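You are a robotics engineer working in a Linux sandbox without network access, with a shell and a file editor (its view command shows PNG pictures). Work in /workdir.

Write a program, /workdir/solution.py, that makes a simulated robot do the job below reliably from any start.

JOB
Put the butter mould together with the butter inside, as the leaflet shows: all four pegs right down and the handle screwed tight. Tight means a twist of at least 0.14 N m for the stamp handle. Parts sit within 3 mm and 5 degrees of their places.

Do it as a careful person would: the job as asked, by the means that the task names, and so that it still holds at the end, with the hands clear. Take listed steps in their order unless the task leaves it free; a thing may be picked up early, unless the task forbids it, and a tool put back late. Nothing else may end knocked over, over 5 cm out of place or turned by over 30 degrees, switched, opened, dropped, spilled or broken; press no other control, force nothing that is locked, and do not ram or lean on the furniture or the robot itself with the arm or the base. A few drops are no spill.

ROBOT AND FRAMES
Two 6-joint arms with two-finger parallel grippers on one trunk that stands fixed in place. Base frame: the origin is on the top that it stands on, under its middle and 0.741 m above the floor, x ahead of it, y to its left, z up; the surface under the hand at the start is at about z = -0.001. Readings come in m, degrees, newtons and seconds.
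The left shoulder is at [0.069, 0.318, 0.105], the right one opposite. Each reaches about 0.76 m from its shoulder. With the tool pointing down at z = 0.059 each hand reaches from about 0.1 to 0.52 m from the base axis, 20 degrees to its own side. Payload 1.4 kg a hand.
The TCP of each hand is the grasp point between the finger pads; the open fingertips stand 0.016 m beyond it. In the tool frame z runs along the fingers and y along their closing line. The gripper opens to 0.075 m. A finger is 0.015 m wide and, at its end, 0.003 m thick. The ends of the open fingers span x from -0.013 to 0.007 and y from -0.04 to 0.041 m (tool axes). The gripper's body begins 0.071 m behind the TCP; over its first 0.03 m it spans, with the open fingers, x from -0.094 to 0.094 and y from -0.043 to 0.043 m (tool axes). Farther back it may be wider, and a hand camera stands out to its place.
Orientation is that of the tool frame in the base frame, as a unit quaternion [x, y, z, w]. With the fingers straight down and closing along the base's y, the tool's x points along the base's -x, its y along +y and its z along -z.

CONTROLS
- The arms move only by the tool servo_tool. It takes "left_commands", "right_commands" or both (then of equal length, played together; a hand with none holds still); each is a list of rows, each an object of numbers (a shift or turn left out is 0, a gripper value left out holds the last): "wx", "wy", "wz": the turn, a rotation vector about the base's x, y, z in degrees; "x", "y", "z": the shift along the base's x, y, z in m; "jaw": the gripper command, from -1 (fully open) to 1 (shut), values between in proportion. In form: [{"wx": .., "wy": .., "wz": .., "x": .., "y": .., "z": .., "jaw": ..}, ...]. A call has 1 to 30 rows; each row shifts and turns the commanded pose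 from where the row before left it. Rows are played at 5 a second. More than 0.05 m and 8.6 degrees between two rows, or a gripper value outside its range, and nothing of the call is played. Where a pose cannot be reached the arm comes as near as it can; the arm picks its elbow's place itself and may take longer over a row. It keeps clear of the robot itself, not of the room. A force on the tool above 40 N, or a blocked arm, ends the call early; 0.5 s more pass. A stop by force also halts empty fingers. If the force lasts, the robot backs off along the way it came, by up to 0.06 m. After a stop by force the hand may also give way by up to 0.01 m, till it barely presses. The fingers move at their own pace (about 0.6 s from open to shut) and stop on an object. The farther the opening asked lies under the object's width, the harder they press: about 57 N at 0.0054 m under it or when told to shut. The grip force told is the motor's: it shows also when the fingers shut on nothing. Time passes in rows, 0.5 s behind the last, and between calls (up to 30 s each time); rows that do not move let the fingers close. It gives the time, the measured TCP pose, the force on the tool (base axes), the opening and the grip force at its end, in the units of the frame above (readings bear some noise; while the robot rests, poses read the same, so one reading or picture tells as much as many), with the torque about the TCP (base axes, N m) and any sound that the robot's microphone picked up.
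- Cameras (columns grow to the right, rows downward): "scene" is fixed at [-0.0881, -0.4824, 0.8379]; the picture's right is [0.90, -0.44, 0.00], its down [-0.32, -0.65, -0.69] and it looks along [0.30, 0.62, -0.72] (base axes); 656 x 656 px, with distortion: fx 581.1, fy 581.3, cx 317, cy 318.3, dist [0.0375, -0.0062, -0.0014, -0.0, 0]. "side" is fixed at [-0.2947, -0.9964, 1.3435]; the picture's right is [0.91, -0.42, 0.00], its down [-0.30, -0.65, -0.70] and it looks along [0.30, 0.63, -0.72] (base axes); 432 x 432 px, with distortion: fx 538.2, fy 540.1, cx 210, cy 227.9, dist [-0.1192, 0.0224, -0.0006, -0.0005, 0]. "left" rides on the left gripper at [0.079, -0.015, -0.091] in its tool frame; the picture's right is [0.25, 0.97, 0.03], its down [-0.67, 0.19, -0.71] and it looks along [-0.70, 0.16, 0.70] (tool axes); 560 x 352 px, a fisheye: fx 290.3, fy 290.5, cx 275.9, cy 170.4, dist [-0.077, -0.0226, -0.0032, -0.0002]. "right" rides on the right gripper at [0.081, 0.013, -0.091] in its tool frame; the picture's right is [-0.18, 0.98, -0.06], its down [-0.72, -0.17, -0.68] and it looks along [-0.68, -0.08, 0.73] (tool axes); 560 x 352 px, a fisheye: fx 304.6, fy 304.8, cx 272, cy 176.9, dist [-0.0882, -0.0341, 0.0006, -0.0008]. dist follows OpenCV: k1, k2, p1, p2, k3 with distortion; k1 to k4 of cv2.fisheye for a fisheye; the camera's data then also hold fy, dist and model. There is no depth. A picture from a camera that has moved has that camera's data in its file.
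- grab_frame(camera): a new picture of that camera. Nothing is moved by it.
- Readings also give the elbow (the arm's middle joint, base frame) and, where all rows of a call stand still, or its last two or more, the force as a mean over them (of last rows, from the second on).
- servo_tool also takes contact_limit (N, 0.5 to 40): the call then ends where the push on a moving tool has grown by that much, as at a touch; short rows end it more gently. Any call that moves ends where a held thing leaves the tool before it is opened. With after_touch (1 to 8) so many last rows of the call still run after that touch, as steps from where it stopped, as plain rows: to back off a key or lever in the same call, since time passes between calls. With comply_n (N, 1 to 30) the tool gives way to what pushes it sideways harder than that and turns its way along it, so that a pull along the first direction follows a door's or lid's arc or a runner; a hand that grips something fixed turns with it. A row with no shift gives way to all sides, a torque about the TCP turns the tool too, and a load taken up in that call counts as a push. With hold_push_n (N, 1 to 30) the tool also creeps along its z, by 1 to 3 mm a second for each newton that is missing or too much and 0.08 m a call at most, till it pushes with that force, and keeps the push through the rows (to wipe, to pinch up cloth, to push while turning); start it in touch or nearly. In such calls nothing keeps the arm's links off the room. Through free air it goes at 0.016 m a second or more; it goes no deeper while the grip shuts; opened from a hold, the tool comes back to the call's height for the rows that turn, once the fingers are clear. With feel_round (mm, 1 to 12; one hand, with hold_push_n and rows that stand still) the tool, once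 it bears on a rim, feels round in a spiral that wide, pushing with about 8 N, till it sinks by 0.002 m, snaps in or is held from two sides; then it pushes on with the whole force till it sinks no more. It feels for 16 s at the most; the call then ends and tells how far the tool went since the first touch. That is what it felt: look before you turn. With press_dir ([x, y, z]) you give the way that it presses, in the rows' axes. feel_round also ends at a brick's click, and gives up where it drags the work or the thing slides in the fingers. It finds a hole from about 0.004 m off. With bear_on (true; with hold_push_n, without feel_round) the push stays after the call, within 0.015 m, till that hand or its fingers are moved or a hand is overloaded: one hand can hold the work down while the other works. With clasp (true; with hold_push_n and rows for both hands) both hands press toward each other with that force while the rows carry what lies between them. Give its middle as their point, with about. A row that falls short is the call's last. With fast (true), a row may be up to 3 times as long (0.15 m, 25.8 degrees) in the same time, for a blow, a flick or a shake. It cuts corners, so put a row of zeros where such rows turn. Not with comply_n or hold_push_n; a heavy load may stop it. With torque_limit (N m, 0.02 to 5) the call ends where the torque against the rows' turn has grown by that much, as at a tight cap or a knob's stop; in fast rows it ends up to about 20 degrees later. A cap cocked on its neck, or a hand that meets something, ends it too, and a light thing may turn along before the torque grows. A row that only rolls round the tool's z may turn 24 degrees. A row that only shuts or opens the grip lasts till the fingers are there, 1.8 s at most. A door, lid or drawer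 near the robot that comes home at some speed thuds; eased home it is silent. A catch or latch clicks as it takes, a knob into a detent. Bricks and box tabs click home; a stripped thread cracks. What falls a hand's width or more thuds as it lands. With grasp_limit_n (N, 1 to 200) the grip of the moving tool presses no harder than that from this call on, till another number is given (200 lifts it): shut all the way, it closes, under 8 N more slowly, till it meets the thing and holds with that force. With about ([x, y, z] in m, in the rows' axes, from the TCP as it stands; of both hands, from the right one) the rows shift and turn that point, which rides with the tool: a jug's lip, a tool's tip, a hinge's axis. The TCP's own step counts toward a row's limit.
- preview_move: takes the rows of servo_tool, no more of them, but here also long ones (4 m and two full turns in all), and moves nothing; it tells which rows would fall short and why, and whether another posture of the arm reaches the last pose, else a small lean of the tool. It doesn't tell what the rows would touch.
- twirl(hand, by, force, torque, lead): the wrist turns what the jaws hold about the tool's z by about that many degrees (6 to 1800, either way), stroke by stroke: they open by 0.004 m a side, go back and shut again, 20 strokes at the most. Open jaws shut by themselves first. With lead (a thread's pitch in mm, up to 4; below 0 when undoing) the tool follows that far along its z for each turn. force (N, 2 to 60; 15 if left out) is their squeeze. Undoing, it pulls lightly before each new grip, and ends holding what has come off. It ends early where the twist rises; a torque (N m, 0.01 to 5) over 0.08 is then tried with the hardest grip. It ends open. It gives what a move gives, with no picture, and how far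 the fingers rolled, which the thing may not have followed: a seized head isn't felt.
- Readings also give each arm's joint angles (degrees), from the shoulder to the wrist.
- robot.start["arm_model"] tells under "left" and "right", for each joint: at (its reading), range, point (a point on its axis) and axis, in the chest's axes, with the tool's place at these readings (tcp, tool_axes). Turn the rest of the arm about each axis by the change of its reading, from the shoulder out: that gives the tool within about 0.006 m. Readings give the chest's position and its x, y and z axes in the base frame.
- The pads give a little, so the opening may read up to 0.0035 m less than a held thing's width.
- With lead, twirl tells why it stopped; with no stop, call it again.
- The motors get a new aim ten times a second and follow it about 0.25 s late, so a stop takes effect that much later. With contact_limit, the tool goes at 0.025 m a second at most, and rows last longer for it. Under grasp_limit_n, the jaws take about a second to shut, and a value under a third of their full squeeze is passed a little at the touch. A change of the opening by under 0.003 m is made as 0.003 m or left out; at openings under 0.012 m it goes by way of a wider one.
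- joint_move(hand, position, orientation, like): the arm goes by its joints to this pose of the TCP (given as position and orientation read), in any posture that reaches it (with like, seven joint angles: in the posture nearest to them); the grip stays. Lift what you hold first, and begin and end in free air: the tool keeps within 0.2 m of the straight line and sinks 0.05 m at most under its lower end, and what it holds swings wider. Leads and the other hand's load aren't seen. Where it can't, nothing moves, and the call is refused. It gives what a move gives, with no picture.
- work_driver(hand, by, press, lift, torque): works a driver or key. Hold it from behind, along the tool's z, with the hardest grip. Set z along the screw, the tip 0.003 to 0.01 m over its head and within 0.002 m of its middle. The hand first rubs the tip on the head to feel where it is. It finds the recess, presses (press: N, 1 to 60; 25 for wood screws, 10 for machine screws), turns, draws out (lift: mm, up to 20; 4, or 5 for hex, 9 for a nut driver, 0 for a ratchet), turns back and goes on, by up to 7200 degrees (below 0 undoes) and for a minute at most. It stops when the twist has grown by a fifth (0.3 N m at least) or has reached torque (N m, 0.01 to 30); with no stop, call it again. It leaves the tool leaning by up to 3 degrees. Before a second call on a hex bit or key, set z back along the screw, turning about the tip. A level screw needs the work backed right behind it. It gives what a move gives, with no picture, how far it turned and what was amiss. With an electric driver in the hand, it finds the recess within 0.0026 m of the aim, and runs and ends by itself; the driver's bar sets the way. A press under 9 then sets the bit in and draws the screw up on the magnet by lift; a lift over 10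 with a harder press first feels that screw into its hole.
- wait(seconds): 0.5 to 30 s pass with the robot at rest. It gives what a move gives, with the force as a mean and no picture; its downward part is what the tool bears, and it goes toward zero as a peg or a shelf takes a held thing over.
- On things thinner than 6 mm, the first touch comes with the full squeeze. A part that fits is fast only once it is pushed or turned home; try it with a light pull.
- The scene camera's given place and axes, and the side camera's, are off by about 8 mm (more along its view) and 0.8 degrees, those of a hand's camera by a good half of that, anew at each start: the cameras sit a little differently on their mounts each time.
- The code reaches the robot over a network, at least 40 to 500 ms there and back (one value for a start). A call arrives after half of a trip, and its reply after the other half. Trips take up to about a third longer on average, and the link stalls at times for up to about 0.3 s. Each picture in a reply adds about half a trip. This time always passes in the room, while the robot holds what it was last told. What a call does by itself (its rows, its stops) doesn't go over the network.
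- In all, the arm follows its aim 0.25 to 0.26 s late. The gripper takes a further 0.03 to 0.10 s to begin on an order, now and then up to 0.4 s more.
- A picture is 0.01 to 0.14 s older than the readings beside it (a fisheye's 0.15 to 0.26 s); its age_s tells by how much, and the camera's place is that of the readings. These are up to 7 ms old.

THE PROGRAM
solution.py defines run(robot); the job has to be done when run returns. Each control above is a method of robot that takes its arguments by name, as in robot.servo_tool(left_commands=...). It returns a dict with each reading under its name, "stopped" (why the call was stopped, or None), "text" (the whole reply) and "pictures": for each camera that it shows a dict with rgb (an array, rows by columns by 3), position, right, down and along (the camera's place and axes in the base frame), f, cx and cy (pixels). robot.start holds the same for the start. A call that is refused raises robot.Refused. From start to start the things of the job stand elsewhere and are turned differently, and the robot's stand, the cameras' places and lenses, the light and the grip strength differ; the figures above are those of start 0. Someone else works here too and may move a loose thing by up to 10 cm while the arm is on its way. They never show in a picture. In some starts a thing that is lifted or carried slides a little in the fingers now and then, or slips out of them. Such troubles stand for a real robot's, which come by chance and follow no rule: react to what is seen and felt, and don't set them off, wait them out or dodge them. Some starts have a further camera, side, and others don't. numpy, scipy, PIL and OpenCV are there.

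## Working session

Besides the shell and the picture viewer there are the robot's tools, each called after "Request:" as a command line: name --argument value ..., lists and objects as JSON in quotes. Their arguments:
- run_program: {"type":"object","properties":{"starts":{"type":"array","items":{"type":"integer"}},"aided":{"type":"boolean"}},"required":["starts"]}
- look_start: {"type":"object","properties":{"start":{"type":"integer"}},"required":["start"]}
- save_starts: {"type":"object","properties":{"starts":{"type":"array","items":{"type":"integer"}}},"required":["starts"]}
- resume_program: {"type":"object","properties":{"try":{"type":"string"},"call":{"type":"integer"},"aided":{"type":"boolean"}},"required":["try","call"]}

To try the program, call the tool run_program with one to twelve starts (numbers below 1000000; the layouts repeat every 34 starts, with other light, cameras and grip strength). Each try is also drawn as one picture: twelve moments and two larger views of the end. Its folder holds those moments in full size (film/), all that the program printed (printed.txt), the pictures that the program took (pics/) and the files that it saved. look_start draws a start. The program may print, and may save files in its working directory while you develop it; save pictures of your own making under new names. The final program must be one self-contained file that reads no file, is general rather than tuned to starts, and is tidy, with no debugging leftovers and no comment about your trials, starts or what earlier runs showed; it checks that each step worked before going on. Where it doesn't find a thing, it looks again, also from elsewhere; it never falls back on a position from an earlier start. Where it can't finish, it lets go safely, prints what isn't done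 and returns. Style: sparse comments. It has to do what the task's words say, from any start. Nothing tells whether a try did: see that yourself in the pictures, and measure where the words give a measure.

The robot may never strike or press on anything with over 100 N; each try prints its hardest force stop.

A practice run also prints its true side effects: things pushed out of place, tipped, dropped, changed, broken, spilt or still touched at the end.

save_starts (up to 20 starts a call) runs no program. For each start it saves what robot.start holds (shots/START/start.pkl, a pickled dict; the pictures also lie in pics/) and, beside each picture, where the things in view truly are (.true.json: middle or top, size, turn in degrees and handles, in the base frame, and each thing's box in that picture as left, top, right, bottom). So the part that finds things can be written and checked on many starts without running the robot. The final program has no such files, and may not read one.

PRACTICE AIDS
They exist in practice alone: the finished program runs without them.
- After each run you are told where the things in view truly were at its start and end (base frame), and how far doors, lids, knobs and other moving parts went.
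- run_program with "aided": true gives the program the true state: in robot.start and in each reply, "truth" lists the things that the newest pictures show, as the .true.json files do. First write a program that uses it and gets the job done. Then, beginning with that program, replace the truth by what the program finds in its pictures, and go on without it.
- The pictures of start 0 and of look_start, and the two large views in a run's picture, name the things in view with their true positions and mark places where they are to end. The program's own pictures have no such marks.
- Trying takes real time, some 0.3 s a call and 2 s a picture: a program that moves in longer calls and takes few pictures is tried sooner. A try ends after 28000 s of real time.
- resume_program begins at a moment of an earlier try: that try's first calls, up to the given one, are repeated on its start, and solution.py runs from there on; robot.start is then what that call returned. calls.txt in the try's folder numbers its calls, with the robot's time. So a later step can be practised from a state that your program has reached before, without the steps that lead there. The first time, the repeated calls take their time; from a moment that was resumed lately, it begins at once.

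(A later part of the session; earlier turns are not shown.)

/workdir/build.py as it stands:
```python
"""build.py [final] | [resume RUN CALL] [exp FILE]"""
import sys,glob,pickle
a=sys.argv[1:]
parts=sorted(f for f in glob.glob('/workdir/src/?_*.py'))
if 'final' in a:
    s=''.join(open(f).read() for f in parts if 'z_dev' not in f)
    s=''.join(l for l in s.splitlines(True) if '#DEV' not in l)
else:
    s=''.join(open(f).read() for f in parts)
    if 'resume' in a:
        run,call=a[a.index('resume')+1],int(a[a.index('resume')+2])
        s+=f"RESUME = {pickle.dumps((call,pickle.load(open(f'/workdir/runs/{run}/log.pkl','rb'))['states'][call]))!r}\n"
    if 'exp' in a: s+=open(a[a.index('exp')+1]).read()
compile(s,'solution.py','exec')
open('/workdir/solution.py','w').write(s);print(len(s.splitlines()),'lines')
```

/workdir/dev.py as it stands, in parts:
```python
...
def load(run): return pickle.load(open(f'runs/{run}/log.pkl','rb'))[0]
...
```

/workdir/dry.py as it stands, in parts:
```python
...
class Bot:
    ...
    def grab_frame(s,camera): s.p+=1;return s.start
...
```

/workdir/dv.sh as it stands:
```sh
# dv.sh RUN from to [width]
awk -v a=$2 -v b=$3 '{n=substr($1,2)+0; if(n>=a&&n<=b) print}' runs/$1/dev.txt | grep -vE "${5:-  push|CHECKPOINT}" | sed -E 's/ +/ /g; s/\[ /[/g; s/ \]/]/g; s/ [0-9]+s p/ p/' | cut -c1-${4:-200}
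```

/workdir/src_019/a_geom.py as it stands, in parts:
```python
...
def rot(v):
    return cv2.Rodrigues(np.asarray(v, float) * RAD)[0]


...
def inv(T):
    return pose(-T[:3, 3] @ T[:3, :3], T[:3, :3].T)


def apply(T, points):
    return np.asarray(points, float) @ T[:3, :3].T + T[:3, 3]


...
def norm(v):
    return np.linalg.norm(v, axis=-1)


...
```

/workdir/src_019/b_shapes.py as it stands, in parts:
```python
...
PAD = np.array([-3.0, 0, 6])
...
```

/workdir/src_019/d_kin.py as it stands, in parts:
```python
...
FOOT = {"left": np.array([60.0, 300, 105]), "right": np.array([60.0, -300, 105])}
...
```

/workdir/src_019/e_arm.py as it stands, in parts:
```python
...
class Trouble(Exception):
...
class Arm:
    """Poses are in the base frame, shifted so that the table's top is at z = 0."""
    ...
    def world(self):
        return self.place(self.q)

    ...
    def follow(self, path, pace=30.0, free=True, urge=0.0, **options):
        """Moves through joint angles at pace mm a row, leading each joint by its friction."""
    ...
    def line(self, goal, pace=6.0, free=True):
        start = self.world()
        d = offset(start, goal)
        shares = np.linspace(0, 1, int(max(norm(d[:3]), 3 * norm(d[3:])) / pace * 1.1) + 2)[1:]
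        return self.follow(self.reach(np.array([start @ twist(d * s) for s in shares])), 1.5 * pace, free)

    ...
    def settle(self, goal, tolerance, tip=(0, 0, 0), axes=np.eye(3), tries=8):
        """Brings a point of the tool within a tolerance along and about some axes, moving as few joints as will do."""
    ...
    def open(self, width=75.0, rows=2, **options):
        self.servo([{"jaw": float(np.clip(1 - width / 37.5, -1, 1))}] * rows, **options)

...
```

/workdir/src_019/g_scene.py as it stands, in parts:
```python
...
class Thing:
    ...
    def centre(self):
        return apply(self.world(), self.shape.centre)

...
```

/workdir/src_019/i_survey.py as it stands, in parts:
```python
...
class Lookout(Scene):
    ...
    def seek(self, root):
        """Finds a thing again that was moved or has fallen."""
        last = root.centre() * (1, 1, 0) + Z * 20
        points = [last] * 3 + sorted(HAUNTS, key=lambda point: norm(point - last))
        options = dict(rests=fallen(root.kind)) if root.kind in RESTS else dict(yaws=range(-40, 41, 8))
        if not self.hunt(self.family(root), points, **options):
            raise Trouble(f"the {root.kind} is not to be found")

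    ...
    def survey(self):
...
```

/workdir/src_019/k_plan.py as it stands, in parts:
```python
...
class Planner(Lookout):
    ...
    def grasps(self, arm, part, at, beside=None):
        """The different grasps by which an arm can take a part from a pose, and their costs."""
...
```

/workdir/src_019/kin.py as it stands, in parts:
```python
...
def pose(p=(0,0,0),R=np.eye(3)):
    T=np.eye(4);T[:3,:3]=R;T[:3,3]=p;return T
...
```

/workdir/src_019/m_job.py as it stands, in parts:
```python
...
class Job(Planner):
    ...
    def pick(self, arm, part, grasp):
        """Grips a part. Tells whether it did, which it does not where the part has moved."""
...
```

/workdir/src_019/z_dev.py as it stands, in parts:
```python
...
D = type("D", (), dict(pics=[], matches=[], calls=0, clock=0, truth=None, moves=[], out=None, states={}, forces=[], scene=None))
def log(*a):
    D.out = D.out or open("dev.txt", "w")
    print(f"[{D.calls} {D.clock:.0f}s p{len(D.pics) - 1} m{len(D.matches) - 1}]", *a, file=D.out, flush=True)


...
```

```bash
cd /workdir && cat show.py; python show.py 019_start7 2 1.3 m291 m292 m305 p101; grep -E "find butter|find tile" runs/019_start7/dev.txt | head -8 | cut -c1-170; python - <<'EOF'
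import pickle
L=pickle.load(open('/workdir/runs/019_start7/log.pkl','rb'))
for p in (98,99,100,102,106):
    print([u for u in L['pics'][p]['truth'] if u['name']=='butter block'])
EOF
```

```text
"""show.py RUN cols scale [crop=x,y,w,h] ids: mN match after, bN match before, pN plain picture"""
from dev import *
r=Run(sys.argv[1]);k=float(sys.argv[3]);ims=[];crop=None;ids=[]
for a in sys.argv[4:]:
    if a.startswith('crop'): crop=[int(float(v)*k) for v in a[5:].split(',')];continue
    p,ns=(r.pic(int(a[1:])),[]) if a[0]=='p' else r.nodes(int(a[1:]),a[0]=='m')
    im=draw(p,ns,k,4)
    if p.fisheye: im=im[::-1,::-1]
    if crop: im=im[crop[1]:crop[1]+crop[3],crop[0]:crop[0]+crop[2]]
    ims.append(im);ids.append(a)
mont(ims,int(sys.argv[2]),'/workdir/pics/m.png',flip=False,labels=ids)
[32 58s p10 m35] find tile True 0.88+0.79 [417.5 -15.9   4.5] left 
[78 243s p27 m93] find tile True 0.85+0.77 [429.1  13.1   4.5] left err [-0.1 -4.1 -0.5]
[84 281s p29 m135] find butter True 0.85+0.89 [436.4 -74.4  22.2] None err [-18.4  -5.6   5.8]
[86 288s p30 m138] find butter True 0.92+0.93 [419.8 -81.7  29.2] right err [-1.8  1.7 -1.2]
[416 939s p100 m298] find butter True 0.86+0.86 [418.  -81.8  32.1] right err [-0.   0.8 -4.1]
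[418 942s p101 m304] find butter True 0.90+0.82 [418.6 -81.9  27. ] right err [-0.6  0.9  1. ]
[444 1000s p104 m312] find butter True 0.85+0.78 [424.4 -84.2  18.3] right err [-5.4  2.2  9.7]
[446 1004s p105 m318] find butter True 0.86+0.78 [421.8 -86.   23.6] right err [-2.8  4.   4.4]
[{'name': 'butter block', 'centre': [0.418, -0.08, 0.019], 'size': [0.104, 0.052, 0.044], 'yaw': 63.0, 'tilt': 6, 'foot_top_z': [-0.009, 0.047]}]
[{'name': 'butter block', 'centre': [0.418, -0.08, 0.019], 'size': [0.104, 0.052, 0.044], 'yaw': 63.0, 'tilt': 6, 'foot_top_z': [-0.009, 0.047]}]
[{'name': 'butter block', 'centre': [0.418, -0.081, 0.019], 'size': [0.104, 0.052, 0.044], 'yaw': 64.0, 'tilt': 6, 'foot_top_z': [-0.01, 0.047]}]
[{'name': 'butter block', 'centre': [0.418, -0.081, 0.019], 'size': [0.104, 0.052, 0.044], 'yaw': 64.0, 'tilt': 6, 'foot_top_z': [-0.01, 0.047]}]
[{'name': 'butter block', 'centre': [0.419, -0.082, 0.019], 'size': [0.104, 0.052, 0.044], 'yaw': 64.0, 'tilt': 6, 'foot_top_z': [-0.009, 0.047]}]
```

View /workdir/pics/m.png

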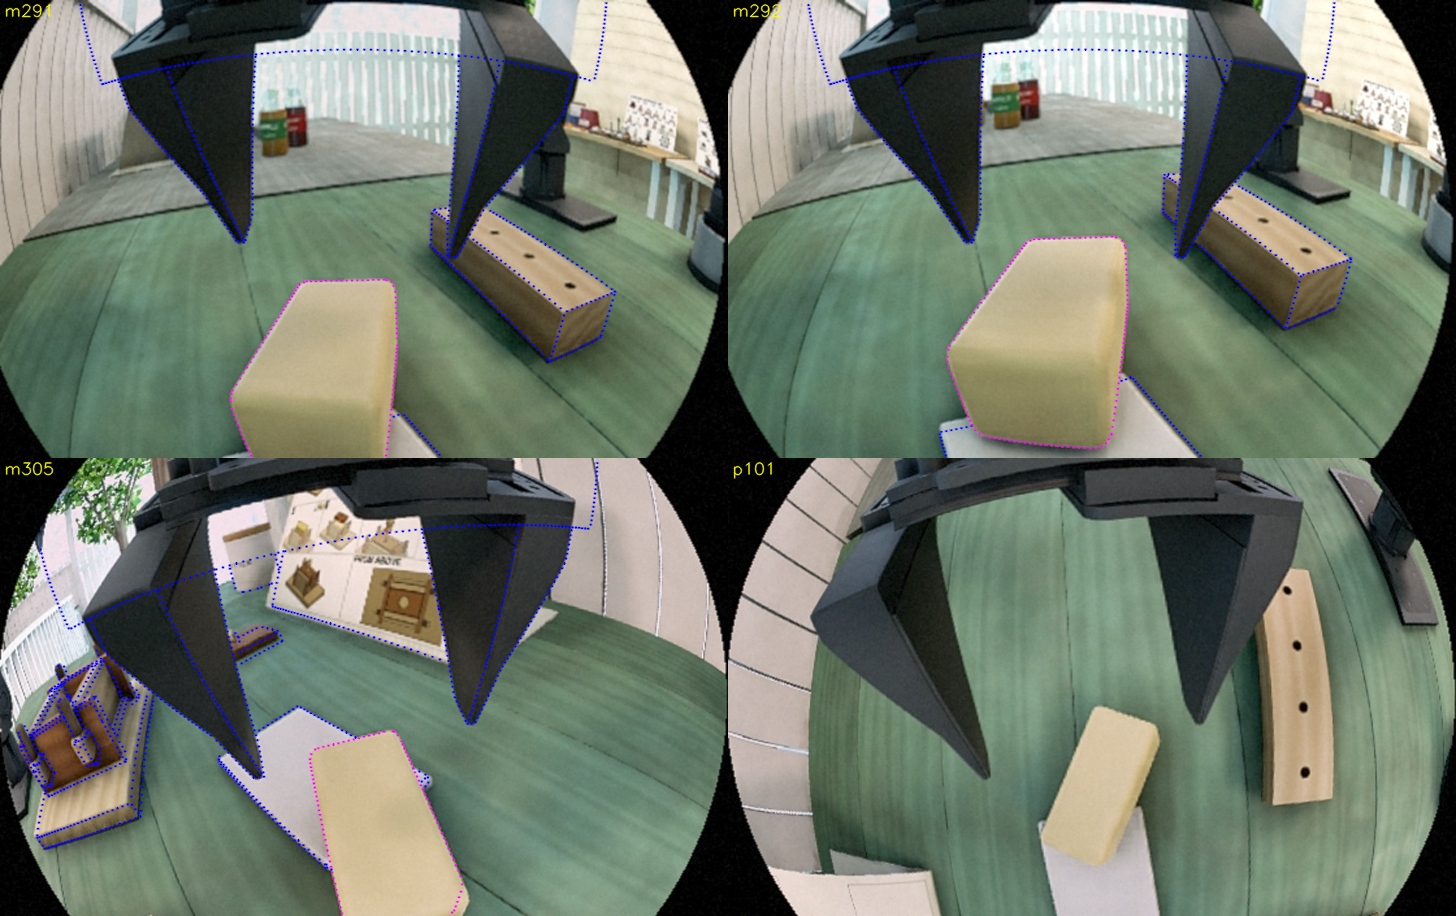

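```bash
cd /workdir && python - <<'EOF'
import pickle,numpy as np
np.set_printoptions(precision=1,suppress=True,linewidth=200)
L=pickle.load(open('/workdir/runs/019_start7/log.pkl','rb'))
for f in L['forces']:
    if 390<=f[0]<=413: print(f[0],f[1],f[3])
for m in L['moves']:
    if 390<=m[2]<=413: print(m[0],m[2],m[3],np.atleast_2d(m[4])[-1],m[5])
EOF
cat runs/019_start7/printed.txt; ls runs/019_start7; sh dv.sh 019_start20 380 400 200
```

```text
390 [-7.1, 5.1, -2.4] [0.02, -0.08, -0.01]
392 [-3.4, 3.2, -0.8] [-0.05, -0.01, 0.0]
394 [-3.4, 3.4, -0.2] [-0.07, -0.01, -0.05]
395 [-5.3, 4.3, -0.7] [0.02, -0.09, 0.05]
396 [-4.6, 4.9, -2.7] [0.07, 0.01, -0.03]
397 [0.9, 0.5, 1.6] [0.09, -0.05, -0.02]
398 [-7.4, 5.6, -2.5] [0.02, -0.09, 0.05]
399 [-3.1, 3.7, -1.6] [0.02, 0.05, -0.02]
400 [-3.7, 3.5, -1.5] [0.01, -0.04, -0.03]
401 [2.9, -2.7, 0.8] [0.02, 0.0, -0.06]
402 [2.3, -0.5, 0.5] [0.02, 0.08, -0.01]
403 [0.4, -0.5, 1.1] [0.03, 0.01, 0.0]
404 [0.7, 0.0, -0.9] [-0.01, 0.01, -0.02]
405 [3.9, -2.7, 1.5] [0.01, 0.04, 0.0]
406 [2.3, -0.1, -0.3] [0.0, -0.01, -0.03]
407 [2.4, -2.2, 0.8] [0.0, 0.01, -0.01]
408 [1.3, -1.0, -0.5] [0.02, 0.01, 0.0]
409 [1.6, -1.7, 0.2] [0.0, 0.02, 0.0]
410 [1.8, -0.9, 1.3] [0.03, 0.03, -0.02]
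411 [3.2, -2.2, 0.2] [-0.01, 0.04, -0.02]
412 [-0.3, 0.8, -2.2] [-0.02, -0.04, -0.01]
413 [0.9, 0.9, -1.6] [-0.03, -0.01, -0.02]
follow 390 [-60.2  -9.4  21.4 -14.6  25.1 -74.3] [-41.3  59.  -67.2  -5.8 -31.  -74.5] [-41.6  58.5 -66.7  -5.9 -30.7 -74.6]
follow 392 [-41.6  58.5 -66.7  -5.9 -30.7 -74.6] [-42.5  57.6 -59.7 -10.3 -27.6 -73.5] [-42.6  56.4 -58.4 -11.5 -27.4 -73.1]
follow 395 [-42.6  56.6 -58.8 -11.2 -27.3 -73. ] [-42.6  60.2 -57.1 -12.4 -27.8 -73.6] [-42.6  59.5 -56.3 -13.1 -27.6 -73.6]
step 396 [-42.6  59.5 -56.3 -13.1 -27.6 -73.6] [ 0.   2.9 -4.6  0.  -0.2  1.6] [-42.6  61.6 -60.4 -13.1 -27.5 -71.9]
step 397 [-42.6  61.6 -60.4 -13.1 -27.5 -71.9] [ 0.   0.9 -0.9  0.  -0.3  0. ] [-42.6  62.3 -61.5 -13.5 -27.5 -71.8]
step 398 [-42.6  62.3 -61.5 -13.5 -27.5 -71.8] [ 0.   0.4  0.   0.7 -0.3 -0.3] [-42.6  63.4 -61.7 -11.9 -28.1 -72.2]
step 399 [-42.6  63.4 -61.7 -11.9 -28.1 -72.2] [ 0.   0.  -1.3  0.   0.3  0. ] [-42.6  63.8 -63.4 -11.4 -27.8 -72.2]
step 400 [-42.6  63.8 -63.4 -11.4 -27.8 -72.2] [ 0.   0.  -0.5  0.   0.   0.2] [-42.6  63.6 -62.8 -12.8 -27.8 -71.9]
follow 412 [-42.6  63.6 -62.6 -12.7 -28.3 -71.5] [-42.6  55.  -55.5 -13.2 -28.3 -71.5] [-42.6  56.2 -57.5 -11.6 -28.3 -71.5]
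Giving up: the butter does not stay in its place.
Not done: butter not in its place, stamp not in its place, handle not in its place, handle not tight.
calls.txt
dev.txt
film
film.png
log.pkl
pics
printed.txt
solution.py
[384 p94 m306] look 0.78 slack [0. 0. 0.5 0.1 0.1 -0.] | board 0.71/150 [-0.4 -1. -0. 0. 0. -0.] | peg 0.76/33 [-0.7 0.9 -0.1 -0.3 0.8 0.]
[384 p94 m306] RESULT peg True 0.76/33 [-1.4 -0.2 -0.1 -0.3 0.8 0.] true [75.1 36.7 68.] t0 err [2.4 0.6 0.]
[386 p95 m307] look 0.83 slack [-0. -0. -0.8 -0.1 -0. 0.] | board 0.90/161 [0.2 0.5 0. -0. 0. -0.1] | peg 0.64/7 [-0. 0. -0.3 -0.2 0.1 0.] | peg 0.62/22 [0.4 -0.1 0.5 -0.3 -0.1 0.] | peg 0.64/24 [1.1 
[386 p95 m307] CREEP [-0.6 -1. -1.8 -0.1] ['[', '-0.8'] ['[-0.1', '36.1'] ['[-62.3', '0.6'] ['[61.2', '0.3']
[386 p95 m307] PLAN butter right tilt 10 cost 2.5 [350. 30. 0.]
[389 p96 m308] look 0.97 slack [-0.1 0.1 -0.1 -0. -0. -0.] | butter 0.97/130 [1. 1. 0.3 -0.3 0.3 0.5]
[389 p96 m308] part 0.97/130 err [0.1 1.3 -2.5]
[391 p97 m309] look 0.97 slack [0.2 -0.1 0.2 -0. 0. -0.] | butter 0.97/140 [-0.1 -0.1 -0.2 0. -0.1 0.1]
[391 p97 m309] part 0.97/140 err [0.3 1.4 -2.3]
[395 p97 m309] SAYS servo_tool ['stopped in row 4 (right hand): the held thing left the tool; the commanded pose is now the measured one'] stopped in row 4 (right hand): the held thing left the tool; 
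[395 p97 m309] soft 49.4 5.3
[395 p97 m309] gripped 49.4 5.3 [-0.9 0.5 -0.9 0.4 -0.4 0.1]
[398 p98 m310] look 0.00 slack [0. 0. 0. 0. 0. 0.] | butter 0.78/127 [2.4 -0.7 -2.6 -0.2 -1.9 0.5]
```

```bash
cd /workdir && cat > x10.py <<'EOF'


def experiment(robot):
    job = Job(robot)
    job.survey()
    butter = next(t for t in job.things if t.kind == "butter")

    def soft(arm, width):
        arm.line(arm.world() @ pose(PAD, rot(X * 3)) @ pose(-PAD))
        plans = [("1full", [(1, 0, 2), (3, 0, 2), (5, 0, 2)], 14), ("2b", [(2, 49.3, 2), (5, 0, 2)], 14), ("2full", [(2, 0, 2), (5, 0, 2)], 14),
                 ("3.5b", [(3.5, 49.3, 2)], 14), ("5b", [(5, 49.3, 4)], 14), ("5full", [(5, 0, 2)], 6), ("ramp", [(f, 0, 2) for f in (1, 3, 5, 6, 7, 8, 9, 10, 11, 12, 13, 14, 16, 18, 20, 5)], 1)]
        for name, stages, n in plans:
            for k in range(n):
                arm.open(60, 1)
                out = []
                for f, w, rows in stages:
                    t = D.clock
                    arm.open(w, rows, grasp_limit_n=f)
                    out.append("%.1f/%.1f/%.1f" % (arm.width, arm.squeeze, D.clock - t))
                log("G", name, k, *out)
                if arm.width < 47.8 or arm.width < 49.6 and arm.squeeze < 1:
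                    raise Trouble("broken")
        raise Trouble("done")
    Arm.grip_softly = soft
    _, grasp, arm = min(((c, g, a) for a in job.tuned for g, c in zip(*job.grasps(a, butter, butter.T))), key=lambda o: o[0] + norm(FOOT[o[2].hand] - butter.centre()) / 100)
    for _ in range(4):
        try:
            job.pick(arm, butter, grasp)
        except Lost:
            job.seek(butter)
        except Trouble as e:
            log(e)
            break
    arm.open()
EOF
python build.py exp x10.py
```

```text
2289 lines
```

Request:
run_program --starts '[7,2,3,8,9,20]' --aided true

```text
start 7: the program ran to its end; ended at 395 s after 146 calls; force stops 0; side effects: none; picture: runs/020_start7/film.png
truly, at the start (base frame, m): mould board middle [0.252, 0.21, 0.006], turned 76.0 degrees; long side middle [0.326, 0.517, 0.033], turned 121.0 degrees; long side middle [0.371, 0.544, 0.033], turned 121.0 degrees; end piece middle [0.238, 0.462, 0.033], turned 121.0 degrees; end piece middle [0.282, 0.49, 0.033], turned 121.0 degrees; peg middle [0.272, -0.075, 0.031], turned 101.0 degrees; peg middle [0.267, -0.12, 0.031], turned 6.0 degrees; peg middle [0.263, -0.166, 0.031], turned 170.0 degrees; peg middle [0.258, -0.212, 0.031], turned -146.0 degrees; butter block middle [0.418, -0.08, 0.019], turned 63.0 degrees; butter stamp middle [0.472, 0.281, 0.007], turned -174.0 degrees; stamp handle middle [0.453, 0.347, 0.006], turned -78.0 degrees; slotted holder middle [0.304, 0.503, 0.002], turned -59.0 degrees; peg holder middle [0.265, -0.143, 0.009], turned -96.0 degrees; butter tile middle [0.429, 0.009, -0.005], turned -84.0 degrees
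truly, at the end (base frame, m): mould board middle [0.252, 0.21, 0.006], turned 76.0 degrees; long side middle [0.326, 0.517, 0.033], turned 121.0 degrees; long side middle [0.371, 0.544, 0.033], turned 121.0 degrees; end piece middle [0.238, 0.462, 0.033], turned 121.0 degrees; end piece middle [0.282, 0.49, 0.033], turned 121.0 degrees; peg middle [0.272, -0.075, 0.031], turned 101.0 degrees; peg middle [0.267, -0.12, 0.031], turned 6.0 degrees; peg middle [0.263, -0.166, 0.031], turned 170.0 degrees; peg middle [0.258, -0.212, 0.031], turned -146.0 degrees; butter block middle [0.417, -0.081, 0.019], turned 62.0 degrees; butter stamp middle [0.472, 0.281, 0.007], turned -174.0 degrees; stamp handle middle [0.453, 0.347, 0.006], turned -78.0 degrees; butter tile middle [0.429, 0.009, -0.005], turned -84.0 degrees; peg holder middle [0.265, -0.143, 0.009], turned -96.0 degrees; slotted holder middle [0.304, 0.503, 0.002], turned -59.0 degrees; leaflet middle [0.685, 0.213, 0.123], turned -88.0 degrees

start 2: the program ran to its end; ended at 354 s after 117 calls; force stops 0; side effects: bm butter broken; picture: runs/020_start2/film.png
truly, at the start (base frame, m): mould board middle [0.274, 0.203, 0.01], turned 173.0 degrees; long side middle [0.216, 0.497, 0.037], turned 50.0 degrees; long side middle [0.255, 0.463, 0.037], turned 50.0 degrees; end piece middle [0.137, 0.564, 0.037], turned 50.0 degrees; end piece middle [0.176, 0.53, 0.037], turned 50.0 degrees; peg middle [0.191, 0.004, 0.035], turned 152.0 degrees; peg middle [0.161, -0.03, 0.035], turned 64.0 degrees; peg middle [0.13, -0.065, 0.035], turned -2.0 degrees; peg middle [0.1, -0.099, 0.035], turned -95.0 degrees; butter block middle [0.35, -0.026, 0.025], turned -83.0 degrees;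 butter stamp middle [0.471, -0.031, 0.011], turned -166.0 degrees; stamp handle middle [0.42, 0.389, 0.011], turned 151.0 degrees; butter tile middle [0.351, -0.037, -0.001], turned -86.0 degrees; leaflet middle [0.705, 0.269, 0.128], turned -96.0 degrees; slotted holder middle [0.196, 0.514, 0.006], turned -130.0 degrees; peg holder middle [0.146, -0.048, 0.013], turned -131.0 degrees
truly, at the end (base frame, m): mould board middle [0.274, 0.203, 0.01], turned 173.0 degrees; long side middle [0.216, 0.497, 0.037], turned 50.0 degrees; long side middle [0.255, 0.463, 0.037], turned 50.0 degrees; end piece middle [0.137, 0.564, 0.037], turned 50.0 degrees; end piece middle [0.176, 0.53, 0.037], turned 50.0 degrees; peg middle [0.191, 0.004, 0.035], turned 152.0 degrees; peg middle [0.161, -0.03, 0.035], turned 64.0 degrees; butter block middle [0.349, -0.026, 0.025], turned -83.0 degrees; butter stamp middle [0.471, -0.031, 0.011], turned -166.0 degrees; stamp handle middle [0.42, 0.389, 0.011], turned 151.0 degrees; butter tile middle [0.351, -0.037, -0.001], turned -86.0 degrees; peg holder middle [0.146, -0.048, 0.013], turned -131.0 degrees; slotted holder middle [0.196, 0.514, 0.006], turned -130.0 degrees

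start 3: the program ran to its end; ended at 312 s after 119 calls; force stops 0; side effects: none; picture: runs/020_start3/film.png
truly, at the start (base frame, m): mould board middle [0.235, 0.113, 0.011], turned -9.0 degrees; long side middle [0.252, 0.448, 0.038], turned 101.0 degrees; long side middle [0.303, 0.458, 0.038], turned 101.0 degrees; end piece middle [0.149, 0.428, 0.038], turned 101.0 degrees; end piece middle [0.201, 0.438, 0.038], turned 101.0 degrees; peg middle [0.207, -0.13, 0.036], turned 180.0 degrees; peg middle [0.203, -0.176, 0.036], turned -95.0 degrees; peg middle [0.2, -0.222, 0.036], turned -34.0 degrees; peg middle [0.197, -0.268, 0.036], turned -98.0 degrees; butter block middle [0.464, -0.011, 0.026], turned -109.0 degrees; butter stamp middle [0.485, 0.355, 0.012], turned 62.0 degrees; stamp handle middle [0.431, 0.199, 0.012], turned -86.0 degrees; peg holder middle [0.202, -0.199, 0.014], turned -94.0 degrees; slotted holder middle [0.226, 0.443, 0.007], turned -79.0 degrees; butter tile middle [0.448, -0.071, 0.0], turned -102.0 degrees; leaflet middle [0.651, 0.049, 0.129], turned -93.0 degrees
truly, at the end (base frame, m): mould board middle [0.235, 0.113, 0.011], turned -9.0 degrees; long side middle [0.252, 0.448, 0.038], turned 101.0 degrees; long side middle [0.303, 0.458, 0.038], turned 101.0 degrees; end piece middle [0.149, 0.428, 0.038], turned 101.0 degrees; end piece middle [0.201, 0.438, 0.038], turned 101.0 degrees; peg middle [0.207, -0.13, 0.036], turned 180.0 degrees; peg middle [0.203, -0.176, 0.036], turned -95.0 degrees; peg middle [0.197, -0.268, 0.036], turned -98.0 degrees; butter block middle [0.463, -0.01, 0.026], turned -109.0 degrees; butter stamp middle [0.485, 0.355, 0.012], turned 62.0 degrees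; stamp handle middle [0.431, 0.199, 0.012], turned -86.0 degrees; butter tile middle [0.448, -0.071, 0.0], turned -102.0 degrees; leaflet middle [0.651, 0.049, 0.129], turned -93.0 degrees; peg holder middle [0.202, -0.199, 0.014], turned -94.0 degrees; slotted holder middle [0.226, 0.443, 0.007], turned -79.0 degrees

start 8: the program ran to its end; ended at 413 s after 145 calls; force stops 0; side effects: none; picture: runs/020_start8/film.png
truly, at the start (base frame, m): mould board middle [0.313, 0.152, 0.013], turned -87.0 degrees; long side middle [0.286, 0.441, 0.04], turned 113.0 degrees; long side middle [0.333, 0.461, 0.04], turned 113.0 degrees; end piece middle [0.19, 0.401, 0.04], turned 113.0 degrees; end piece middle [0.238, 0.421, 0.04], turned 113.0 degrees; peg middle [0.162, -0.055, 0.038], turned -119.0 degrees; peg middle [0.168, -0.1, 0.038], turned 134.0 degrees; peg middle [0.175, -0.146, 0.038], turned -100.0 degrees; peg middle [0.181, -0.191, 0.038], turned -83.0 degrees; butter block middle [0.45, -0.232, 0.025], turned 127.0 degrees; butter stamp middle [0.516, 0.078, 0.014], turned -110.0 degrees; stamp handle middle [0.507, 0.326, 0.014], turned 56.0 degrees; slotted holder middle [0.262, 0.431, 0.009], turned -67.0 degrees; butter tile middle [0.407, -0.147, 0.002], turned -121.0 degrees; peg holder middle [0.172, -0.123, 0.016], turned -82.0 degrees; leaflet middle [0.707, -0.03, 0.131], turned -84.0 degrees
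truly, at the end (base frame, m): mould board middle [0.313, 0.152, 0.013], turned -87.0 degrees; long side middle [0.286, 0.441, 0.04], turned 113.0 degrees; long side middle [0.333, 0.461, 0.04], turned 113.0 degrees; end piece middle [0.19, 0.401, 0.04], turned 113.0 degrees; end piece middle [0.238, 0.421, 0.04], turned 113.0 degrees; peg middle [0.162, -0.055, 0.038], turned -119.0 degrees; peg middle [0.168, -0.1, 0.038], turned 134.0 degrees; peg middle [0.175, -0.146, 0.038], turned -100.0 degrees; peg middle [0.181, -0.191, 0.038], turned -83.0 degrees; butter block middle [0.455, -0.231, 0.025], turned 126.0 degrees; butter stamp middle [0.516, 0.078, 0.014], turned -110.0 degrees; stamp handle middle [0.507, 0.326, 0.014], turned 56.0 degrees; butter tile middle [0.406, -0.147, 0.002], turned -121.0 degrees; peg holder middle [0.172, -0.123, 0.016], turned -82.0 degrees; leaflet middle [0.707, -0.03, 0.131], turned -84.0 degrees; slotted holder middle [0.262, 0.431, 0.009], turned -67.0 degrees

start 9: the program ran to its end; ended at 328 s after 114 calls; force stops 0; side effects: none; picture: runs/020_start9/film.png
truly, at the start (base frame, m): mould board middle [0.237, 0.043, 0.012], turned 94.0 degrees; long side middle [0.289, 0.319, 0.039], turned 66.0 degrees; long side middle [0.336, 0.297, 0.039], turned 66.0 degrees; end piece middle [0.194, 0.361, 0.039], turned 66.0 degrees; end piece middle [0.241, 0.34, 0.039], turned 66.0 degrees; peg middle [0.167, -0.152, 0.037], turned 55.0 degrees; peg middle [0.172, -0.197, 0.037], turned 19.0 degrees; peg middle [0.178, -0.243, 0.037], turned 48.0 degrees; peg middle [0.183, -0.289, 0.037], turned -94.0 degrees; butter block middle [0.437, 0.104, 0.019], turned 116.0 degrees; butter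 stamp middle [0.455, -0.173, 0.019], turned -164.0 degrees; stamp handle middle [0.499, 0.19, 0.013], turned -102.0 degrees; butter tile middle [0.415, -0.25, 0.001], turned 106.0 degrees; slotted holder middle [0.265, 0.329, 0.008], turned -114.0 degrees; peg holder middle [0.175, -0.22, 0.015], turned -83.0 degrees; lid middle [0.702, 0.446, 0.123], turned -28.0 degrees
truly, at the end (base frame, m): mould board middle [0.178, 0.036, 0.012], turned 95.0 degrees; long side middle [0.289, 0.319, 0.039], turned 66.0 degrees; long side middle [0.336, 0.297, 0.039], turned 66.0 degrees; end piece middle [0.194, 0.361, 0.039], turned 66.0 degrees; end piece middle [0.241, 0.34, 0.039], turned 66.0 degrees; peg middle [0.167, -0.152, 0.037], turned 55.0 degrees; peg middle [0.172, -0.197, 0.037], turned 19.0 degrees; peg middle [0.178, -0.243, 0.037], turned 48.0 degrees; peg middle [0.183, -0.289, 0.037], turned -94.0 degrees; butter block middle [0.44, 0.105, 0.019], turned 115.0 degrees; butter stamp middle [0.455, -0.173, 0.019], turned -164.0 degrees; stamp handle middle [0.499, 0.19, 0.013], turned -102.0 degrees; slotted holder middle [0.265, 0.329, 0.008], turned -114.0 degrees; leaflet middle [0.698, -0.05, 0.13], turned -77.0 degrees; butter tile middle [0.415, -0.25, 0.001], turned 106.0 degrees; peg holder middle [0.175, -0.22, 0.015], turned -83.0 degrees

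start 20: the program ran to its end; ended at 345 s after 111 calls; force stops 0; side effects: bm butter broken; picture: runs/020_start20/film.png
truly, at the start (base frame, m): mould board middle [0.191, 0.178, 0.013], turned -95.0 degrees; long side middle [0.422, 0.423, 0.04], turned -86.0 degrees; long side middle [0.474, 0.426, 0.04], turned 93.0 degrees; end piece middle [0.318, 0.416, 0.04], turned 93.0 degrees; end piece middle [0.37, 0.419, 0.04], turned 93.0 degrees; peg middle [0.208, -0.092, 0.038], turned -164.0 degrees; peg middle [0.19, -0.135, 0.038], turned 23.0 degrees; peg middle [0.172, -0.177, 0.038], turned 173.0 degrees; peg middle [0.154, -0.219, 0.038], turned -149.0 degrees; butter block middle [0.393, -0.231, 0.02], turned -167.0 degrees; butter stamp middle [0.491, 0.008, 0.014], turned 26.0 degrees; stamp handle middle [0.397, 0.149, 0.014], turned 144.0 degrees; butter tile middle [0.341, -0.124, 0.002], turned -94.0 degrees; slotted holder middle [0.396, 0.421, 0.009], turned -87.0 degrees; peg holder middle [0.181, -0.156, 0.016], turned -113.0 degrees; leaflet middle [0.695, 0.034, 0.131], turned -89.0 degrees
truly, at the end (base frame, m): mould board middle [0.191, 0.178, 0.013], turned -95.0 degrees; long side middle [0.422, 0.423, 0.04], turned -86.0 degrees; long side middle [0.474, 0.426, 0.04], turned 93.0 degrees; end piece middle [0.318, 0.416, 0.04], turned 93.0 degrees; end piece middle [0.37, 0.419, 0.04], turned 93.0 degrees; peg middle [0.208, -0.092, 0.038], turned -164.0 degrees; peg middle [0.19, -0.135, 0.038], turned 23.0 degrees; peg middle [0.172, -0.177, 0.038], turned 173.0 degrees; peg middle [0.154, -0.219, 0.038], turned -149.0 degrees; butter block middle [0.393, -0.231, 0.02], turned -167.0 degrees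; butter stamp middle [0.491, 0.008, 0.014], turned 26.0 degrees; stamp handle middle [0.397, 0.149, 0.014], turned 144.0 degrees; butter tile middle [0.341, -0.124, 0.002], turned -94.0 degrees; peg holder middle [0.181, -0.156, 0.016], turned -113.0 degrees; slotted holder middle [0.396, 0.421, 0.009], turned -87.0 degrees; leaflet middle [0.695, 0.034, 0.131], turned -89.0 degrees
```

```bash
cd /workdir && for d in runs/020*; do echo $d; grep -E "\] (G|SAYS|broken|done)" $d/dev.txt | cut -d']' -f2- | cut -c1-90; done
```

```text
runs/020_start2
 G 1full 0 50.7/4.0/1.8 50.7/3.7/1.1 50.7/3.6/1.2
 G 1full 1 50.4/4.1/1.8 50.4/4.1/1.2 50.4/4.7/1.1
 G 1full 2 51.0/2.9/1.8 51.0/2.6/1.1 45.9/1.8/1.7
 broken
runs/020_start20
 G 1full 0 50.9/4.2/1.8 50.9/4.1/1.2 50.9/4.0/1.2
 G 1full 1 50.2/20.0/1.6 44.8/16.7/1.9 45.2/7.6/1.3
 broken
runs/020_start3
 G 1full 0 50.6/3.5/1.5 50.6/3.7/1.0 50.6/3.4/0.9
 G 1full 1 50.4/4.3/1.5 50.4/3.8/1.0 50.4/4.6/0.9
 G 1full 2 50.9/3.2/1.5 50.9/3.2/1.0 48.2/6.6/1.5
 G 1full 3 50.9/1.3/1.5 47.5/20.9/1.5 46.8/7.1/1.4
 broken
runs/020_start7
 G 1full 0 50.8/4.4/1.7 50.6/4.6/1.1 50.6/3.7/1.1
 G 1full 1 51.3/3.5/1.8 51.3/2.8/1.1 48.8/8.0/1.6
 G 1full 2 51.3/0.9/1.7 48.5/7.7/1.6 49.0/7.0/1.1
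 G 1full 3 51.1/1.4/1.7 49.9/3.6/1.7 49.9/4.1/1.1
 G 1full 4 51.1/1.4/1.5 47.1/5.2/1.7 48.1/7.2/1.1
 G 1full 5 50.4/2.1/1.7 47.6/12.7/1.6 47.8/8.3/1.1
 G 1full 6 51.1/0.6/1.8 47.6/9.3/1.6 48.1/8.1/1.1
 G 1full 7 48.3/7.7/1.5 48.3/7.0/1.7 48.3/6.7/1.1
 G 1full 8 49.0/4.4/1.9 49.0/4.3/1.1 49.0/4.8/1.1
 G 1full 9 51.3/1.1/1.7 47.1/7.2/1.6 47.6/7.5/1.1
 broken
runs/020_start8
 G 1full 0 51.5/2.5/1.8 51.5/2.5/1.1 49.9/6.4/1.7
 G 1full 1 51.5/2.6/1.7 51.5/2.7/1.3 48.8/6.7/1.7
 G 1full 2 51.0/1.6/1.7 48.2/6.0/1.6 48.8/6.5/1.4
 G 1full 3 51.0/0.7/1.7 48.2/6.7/1.8 48.4/6.5/1.1
 G 1full 4 49.3/4.1/1.9 49.3/4.1/1.2 49.3/4.3/1.1
 G 1full 5 49.1/4.9/1.8 49.1/4.6/1.1 49.1/4.4/1.2
 G 1full 6 50.4/1.9/1.7 48.2/5.9/1.7 48.2/5.6/1.2
 G 1full 7 48.8/4.2/2.0 48.8/3.4/1.1 48.8/3.5/1.1
 G 1full 8 46.4/12.3/2.0 46.6/6.0/1.7 46.6/5.4/1.2
 broken
runs/020_start9
 G 1full 0 51.5/2.4/1.4 51.5/2.6/1.0 46.1/17.7/1.7
 broken
```

```bash
cd /workdir && cat > x11.py <<'EOF'


def experiment(robot):
    job = Job(robot)
    job.survey()
    butter = next(t for t in job.things if t.kind == "butter")

    def true():
        u = next(u for u in robot.grab_frame(camera=arm.hand)["truth"] if u["name"] == "butter block")
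        return apply(inv(arm.world()), np.array(u["centre"]) * 1000 - Z * D.z), u["tilt"]

    def soft(arm, width):
        home = arm.world()
        for target in (49.3, 49.8, 50.3, 50.8, 51.3):
            arm.open(target + 12, 1)
            arm.open(target, 3, grasp_limit_n=5)
            out = ["%.1f/%.1f" % (arm.width, arm.squeeze), true()]
            arm.load = 2.2
            arm.line(pose(Z * 20) @ home, 4, False)
            arm.follow([arm.q + (8, 0, 0, 0, 0, 10), arm.q], 22)
            out += ["%.1f/%.1f" % (arm.width, arm.squeeze), true()]
            arm.line(home, 4, False)
            arm.load = 0
            arm.open(64)
            arm.settle(home, (1.2, 0.7, 1.2, 1, 1.5, 1), PAD, home[:3, :3], 3)
            log("G lift", target, *out)
        for roll, n in ((0, 30), (4, 15), (-4, 15), (8, 12), (-8, 12), (12, 8), (-12, 8)):
            arm.open(66)
            arm.line(home @ pose(PAD, rot(X * roll)) @ pose(-PAD))
            out, bad = [], 0
            for k in range(n):
                arm.open(64, 1)
                arm.open(49.3, 3, grasp_limit_n=5)
                out.append("%.1f/%.0f" % (arm.width, arm.squeeze))
                bad = (bad + 1) * (arm.width < 49.6 and arm.squeeze < 1)
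                if bad == 2:
                    break
            log("G roll", roll, *out)
            if bad == 2:
                raise Trouble("broken")
        raise Trouble("done")
    Arm.grip_softly = soft
    _, grasp, arm = min(((c, g, a) for a in job.tuned for g, c in zip(*job.grasps(a, butter, butter.T))), key=lambda o: o[0] + norm(FOOT[o[2].hand] - butter.centre()) / 100)
    for _ in range(4):
        try:
            job.pick(arm, butter, grasp)
        except Lost:
            job.seek(butter)
        except Trouble as e:
            log(e)
            break
    arm.open()
EOF
python build.py exp x11.py
```

```text
2307 lines
```

Request:
run_program --starts '[7,2,3,20]' --aided true

```text
start 7: the program ran to its end; ended at 665 s after 306 calls; force stops 0; side effects: bm butter broken; picture: runs/021_start7/film.png
truly, at the start (base frame, m): mould board middle [0.252, 0.21, 0.006], turned 76.0 degrees; long side middle [0.326, 0.517, 0.033], turned 121.0 degrees; long side middle [0.371, 0.544, 0.033], turned 121.0 degrees; end piece middle [0.238, 0.462, 0.033], turned 121.0 degrees; end piece middle [0.282, 0.49, 0.033], turned 121.0 degrees; peg middle [0.272, -0.075, 0.031], turned 101.0 degrees; peg middle [0.267, -0.12, 0.031], turned 6.0 degrees; peg middle [0.263, -0.166, 0.031], turned 170.0 degrees; peg middle [0.258, -0.212, 0.031], turned -146.0 degrees; butter block middle [0.418, -0.08, 0.019], turned 63.0 degrees; butter stamp middle [0.472, 0.281, 0.007], turned -174.0 degrees; stamp handle middle [0.453, 0.347, 0.006], turned -78.0 degrees; slotted holder middle [0.304, 0.503, 0.002], turned -59.0 degrees; peg holder middle [0.265, -0.143, 0.009], turned -96.0 degrees; butter tile middle [0.429, 0.009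, -0.005], turned -84.0 degrees
truly, at the end (base frame, m): mould board middle [0.252, 0.21, 0.006], turned 76.0 degrees; long side middle [0.326, 0.517, 0.033], turned 121.0 degrees; long side middle [0.371, 0.544, 0.033], turned 121.0 degrees; end piece middle [0.238, 0.462, 0.033], turned 121.0 degrees; end piece middle [0.282, 0.49, 0.033], turned 121.0 degrees; peg middle [0.272, -0.075, 0.031], turned 101.0 degrees; peg middle [0.267, -0.12, 0.031], turned 6.0 degrees; peg middle [0.263, -0.166, 0.031], turned 170.0 degrees; peg middle [0.258, -0.212, 0.031], turned -146.0 degrees; butter block middle [0.414, -0.09, 0.018], turned 63.0 degrees; butter stamp middle [0.472, 0.281, 0.007], turned -174.0 degrees; stamp handle middle [0.453, 0.347, 0.006], turned -78.0 degrees; butter tile middle [0.429, 0.009, -0.005], turned -84.0 degrees; peg holder middle [0.265, -0.143, 0.009], turned -96.0 degrees; slotted holder middle [0.304, 0.503, 0.002], turned -59.0 degrees; leaflet middle [0.685, 0.213, 0.123], turned -88.0 degrees

start 2: the program ran to its end; ended at 656 s after 300 calls; force stops 0; side effects: bm butter broken; picture: runs/021_start2/film.png
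truly, at the start (base frame, m): mould board middle [0.274, 0.203, 0.01], turned 173.0 degrees; long side middle [0.216, 0.497, 0.037], turned 50.0 degrees; long side middle [0.255, 0.463, 0.037], turned 50.0 degrees; end piece middle [0.137, 0.564, 0.037], turned 50.0 degrees; end piece middle [0.176, 0.53, 0.037], turned 50.0 degrees; peg middle [0.191, 0.004, 0.035], turned 152.0 degrees; peg middle [0.161, -0.03, 0.035], turned 64.0 degrees; peg middle [0.13, -0.065, 0.035], turned -2.0 degrees; peg middle [0.1, -0.099, 0.035], turned -95.0 degrees; butter block middle [0.35, -0.026, 0.025], turned -83.0 degrees; butter stamp middle [0.471, -0.031, 0.011], turned -166.0 degrees; stamp handle middle [0.42, 0.389, 0.011], turned 151.0 degrees; butter tile middle [0.351, -0.037, -0.001], turned -86.0 degrees; leaflet middle [0.705, 0.269, 0.128], turned -96.0 degrees; slotted holder middle [0.196, 0.514, 0.006], turned -130.0 degrees; peg holder middle [0.146, -0.048, 0.013], turned -131.0 degrees
truly, at the end (base frame, m): mould board middle [0.274, 0.203, 0.01], turned 173.0 degrees; long side middle [0.216, 0.497, 0.037], turned 50.0 degrees; long side middle [0.255, 0.463, 0.037], turned 50.0 degrees; end piece middle [0.137, 0.564, 0.037], turned 50.0 degrees; end piece middle [0.176, 0.53, 0.037], turned 50.0 degrees; peg middle [0.191, 0.004, 0.035], turned 152.0 degrees; peg middle [0.161, -0.03, 0.035], turned 64.0 degrees; butter block middle [0.349, -0.027, 0.025], turned -83.0 degrees; butter stamp middle [0.471, -0.031, 0.011], turned -166.0 degrees; stamp handle middle [0.42, 0.389, 0.011], turned 151.0 degrees; butter tile middle [0.351, -0.037, -0.001], turned -86.0 degrees; peg holder middle [0.146, -0.048, 0.013], turned -131.0 degrees; slotted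 holder middle [0.196, 0.514, 0.006], turned -130.0 degrees

start 3: the program ran to its end; ended at 501 s after 237 calls; force stops 0; side effects: bm butter broken; picture: runs/021_start3/film.png
truly, at the start (base frame, m): mould board middle [0.235, 0.113, 0.011], turned -9.0 degrees; long side middle [0.252, 0.448, 0.038], turned 101.0 degrees; long side middle [0.303, 0.458, 0.038], turned 101.0 degrees; end piece middle [0.149, 0.428, 0.038], turned 101.0 degrees; end piece middle [0.201, 0.438, 0.038], turned 101.0 degrees; peg middle [0.207, -0.13, 0.036], turned 180.0 degrees; peg middle [0.203, -0.176, 0.036], turned -95.0 degrees; peg middle [0.2, -0.222, 0.036], turned -34.0 degrees; peg middle [0.197, -0.268, 0.036], turned -98.0 degrees; butter block middle [0.464, -0.011, 0.026], turned -109.0 degrees; butter stamp middle [0.485, 0.355, 0.012], turned 62.0 degrees; stamp handle middle [0.431, 0.199, 0.012], turned -86.0 degrees; peg holder middle [0.202, -0.199, 0.014], turned -94.0 degrees; slotted holder middle [0.226, 0.443, 0.007], turned -79.0 degrees; butter tile middle [0.448, -0.071, 0.0], turned -102.0 degrees; leaflet middle [0.651, 0.049, 0.129], turned -93.0 degrees
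truly, at the end (base frame, m): mould board middle [0.235, 0.113, 0.011], turned -9.0 degrees; long side middle [0.252, 0.448, 0.038], turned 101.0 degrees; long side middle [0.303, 0.458, 0.038], turned 101.0 degrees; end piece middle [0.149, 0.428, 0.038], turned 101.0 degrees; end piece middle [0.201, 0.438, 0.038], turned 101.0 degrees; peg middle [0.207, -0.13, 0.036], turned 180.0 degrees; peg middle [0.203, -0.176, 0.036], turned -95.0 degrees; butter block middle [0.462, -0.022, 0.026], turned -110.0 degrees; butter stamp middle [0.485, 0.355, 0.012], turned 62.0 degrees; stamp handle middle [0.431, 0.199, 0.012], turned -86.0 degrees; butter tile middle [0.448, -0.071, 0.0], turned -102.0 degrees; leaflet middle [0.651, 0.049, 0.129], turned -93.0 degrees; peg holder middle [0.202, -0.199, 0.014], turned -94.0 degrees; slotted holder middle [0.226, 0.443, 0.007], turned -79.0 degrees

start 20: the program ran to its end; ended at 638 s after 283 calls; force stops 0; side effects: bm butter broken; picture: runs/021_start20/film.png
truly, at the start (base frame, m): mould board middle [0.191, 0.178, 0.013], turned -95.0 degrees; long side middle [0.422, 0.423, 0.04], turned -86.0 degrees; long side middle [0.474, 0.426, 0.04], turned 93.0 degrees; end piece middle [0.318, 0.416, 0.04], turned 93.0 degrees; end piece middle [0.37, 0.419, 0.04], turned 93.0 degrees; peg middle [0.208, -0.092, 0.038], turned -164.0 degrees; peg middle [0.19, -0.135, 0.038], turned 23.0 degrees; peg middle [0.172, -0.177, 0.038], turned 173.0 degrees; peg middle [0.154, -0.219, 0.038], turned -149.0 degrees; butter block middle [0.393, -0.231, 0.02], turned -167.0 degrees; butter stamp middle [0.491, 0.008, 0.014], turned 26.0 degrees; stamp handle middle [0.397, 0.149, 0.014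], turned 144.0 degrees; butter tile middle [0.341, -0.124, 0.002], turned -94.0 degrees; slotted holder middle [0.396, 0.421, 0.009], turned -87.0 degrees; peg holder middle [0.181, -0.156, 0.016], turned -113.0 degrees; leaflet middle [0.695, 0.034, 0.131], turned -89.0 degrees
truly, at the end (base frame, m): mould board middle [0.191, 0.178, 0.013], turned -95.0 degrees; long side middle [0.422, 0.423, 0.04], turned -86.0 degrees; long side middle [0.474, 0.426, 0.04], turned 93.0 degrees; end piece middle [0.318, 0.416, 0.04], turned 93.0 degrees; end piece middle [0.37, 0.419, 0.04], turned 93.0 degrees; peg middle [0.208, -0.092, 0.038], turned -164.0 degrees; peg middle [0.19, -0.135, 0.038], turned 23.0 degrees; peg middle [0.172, -0.177, 0.038], turned 173.0 degrees; peg middle [0.154, -0.219, 0.038], turned -149.0 degrees; butter block middle [0.395, -0.232, 0.02], turned -168.0 degrees; butter stamp middle [0.491, 0.008, 0.014], turned 26.0 degrees; stamp handle middle [0.397, 0.149, 0.014], turned 144.0 degrees; butter tile middle [0.341, -0.124, 0.002], turned -94.0 degrees; peg holder middle [0.181, -0.156, 0.016], turned -113.0 degrees; slotted holder middle [0.396, 0.421, 0.009], turned -87.0 degrees; leaflet middle [0.695, 0.034, 0.131], turned -89.0 degrees
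```

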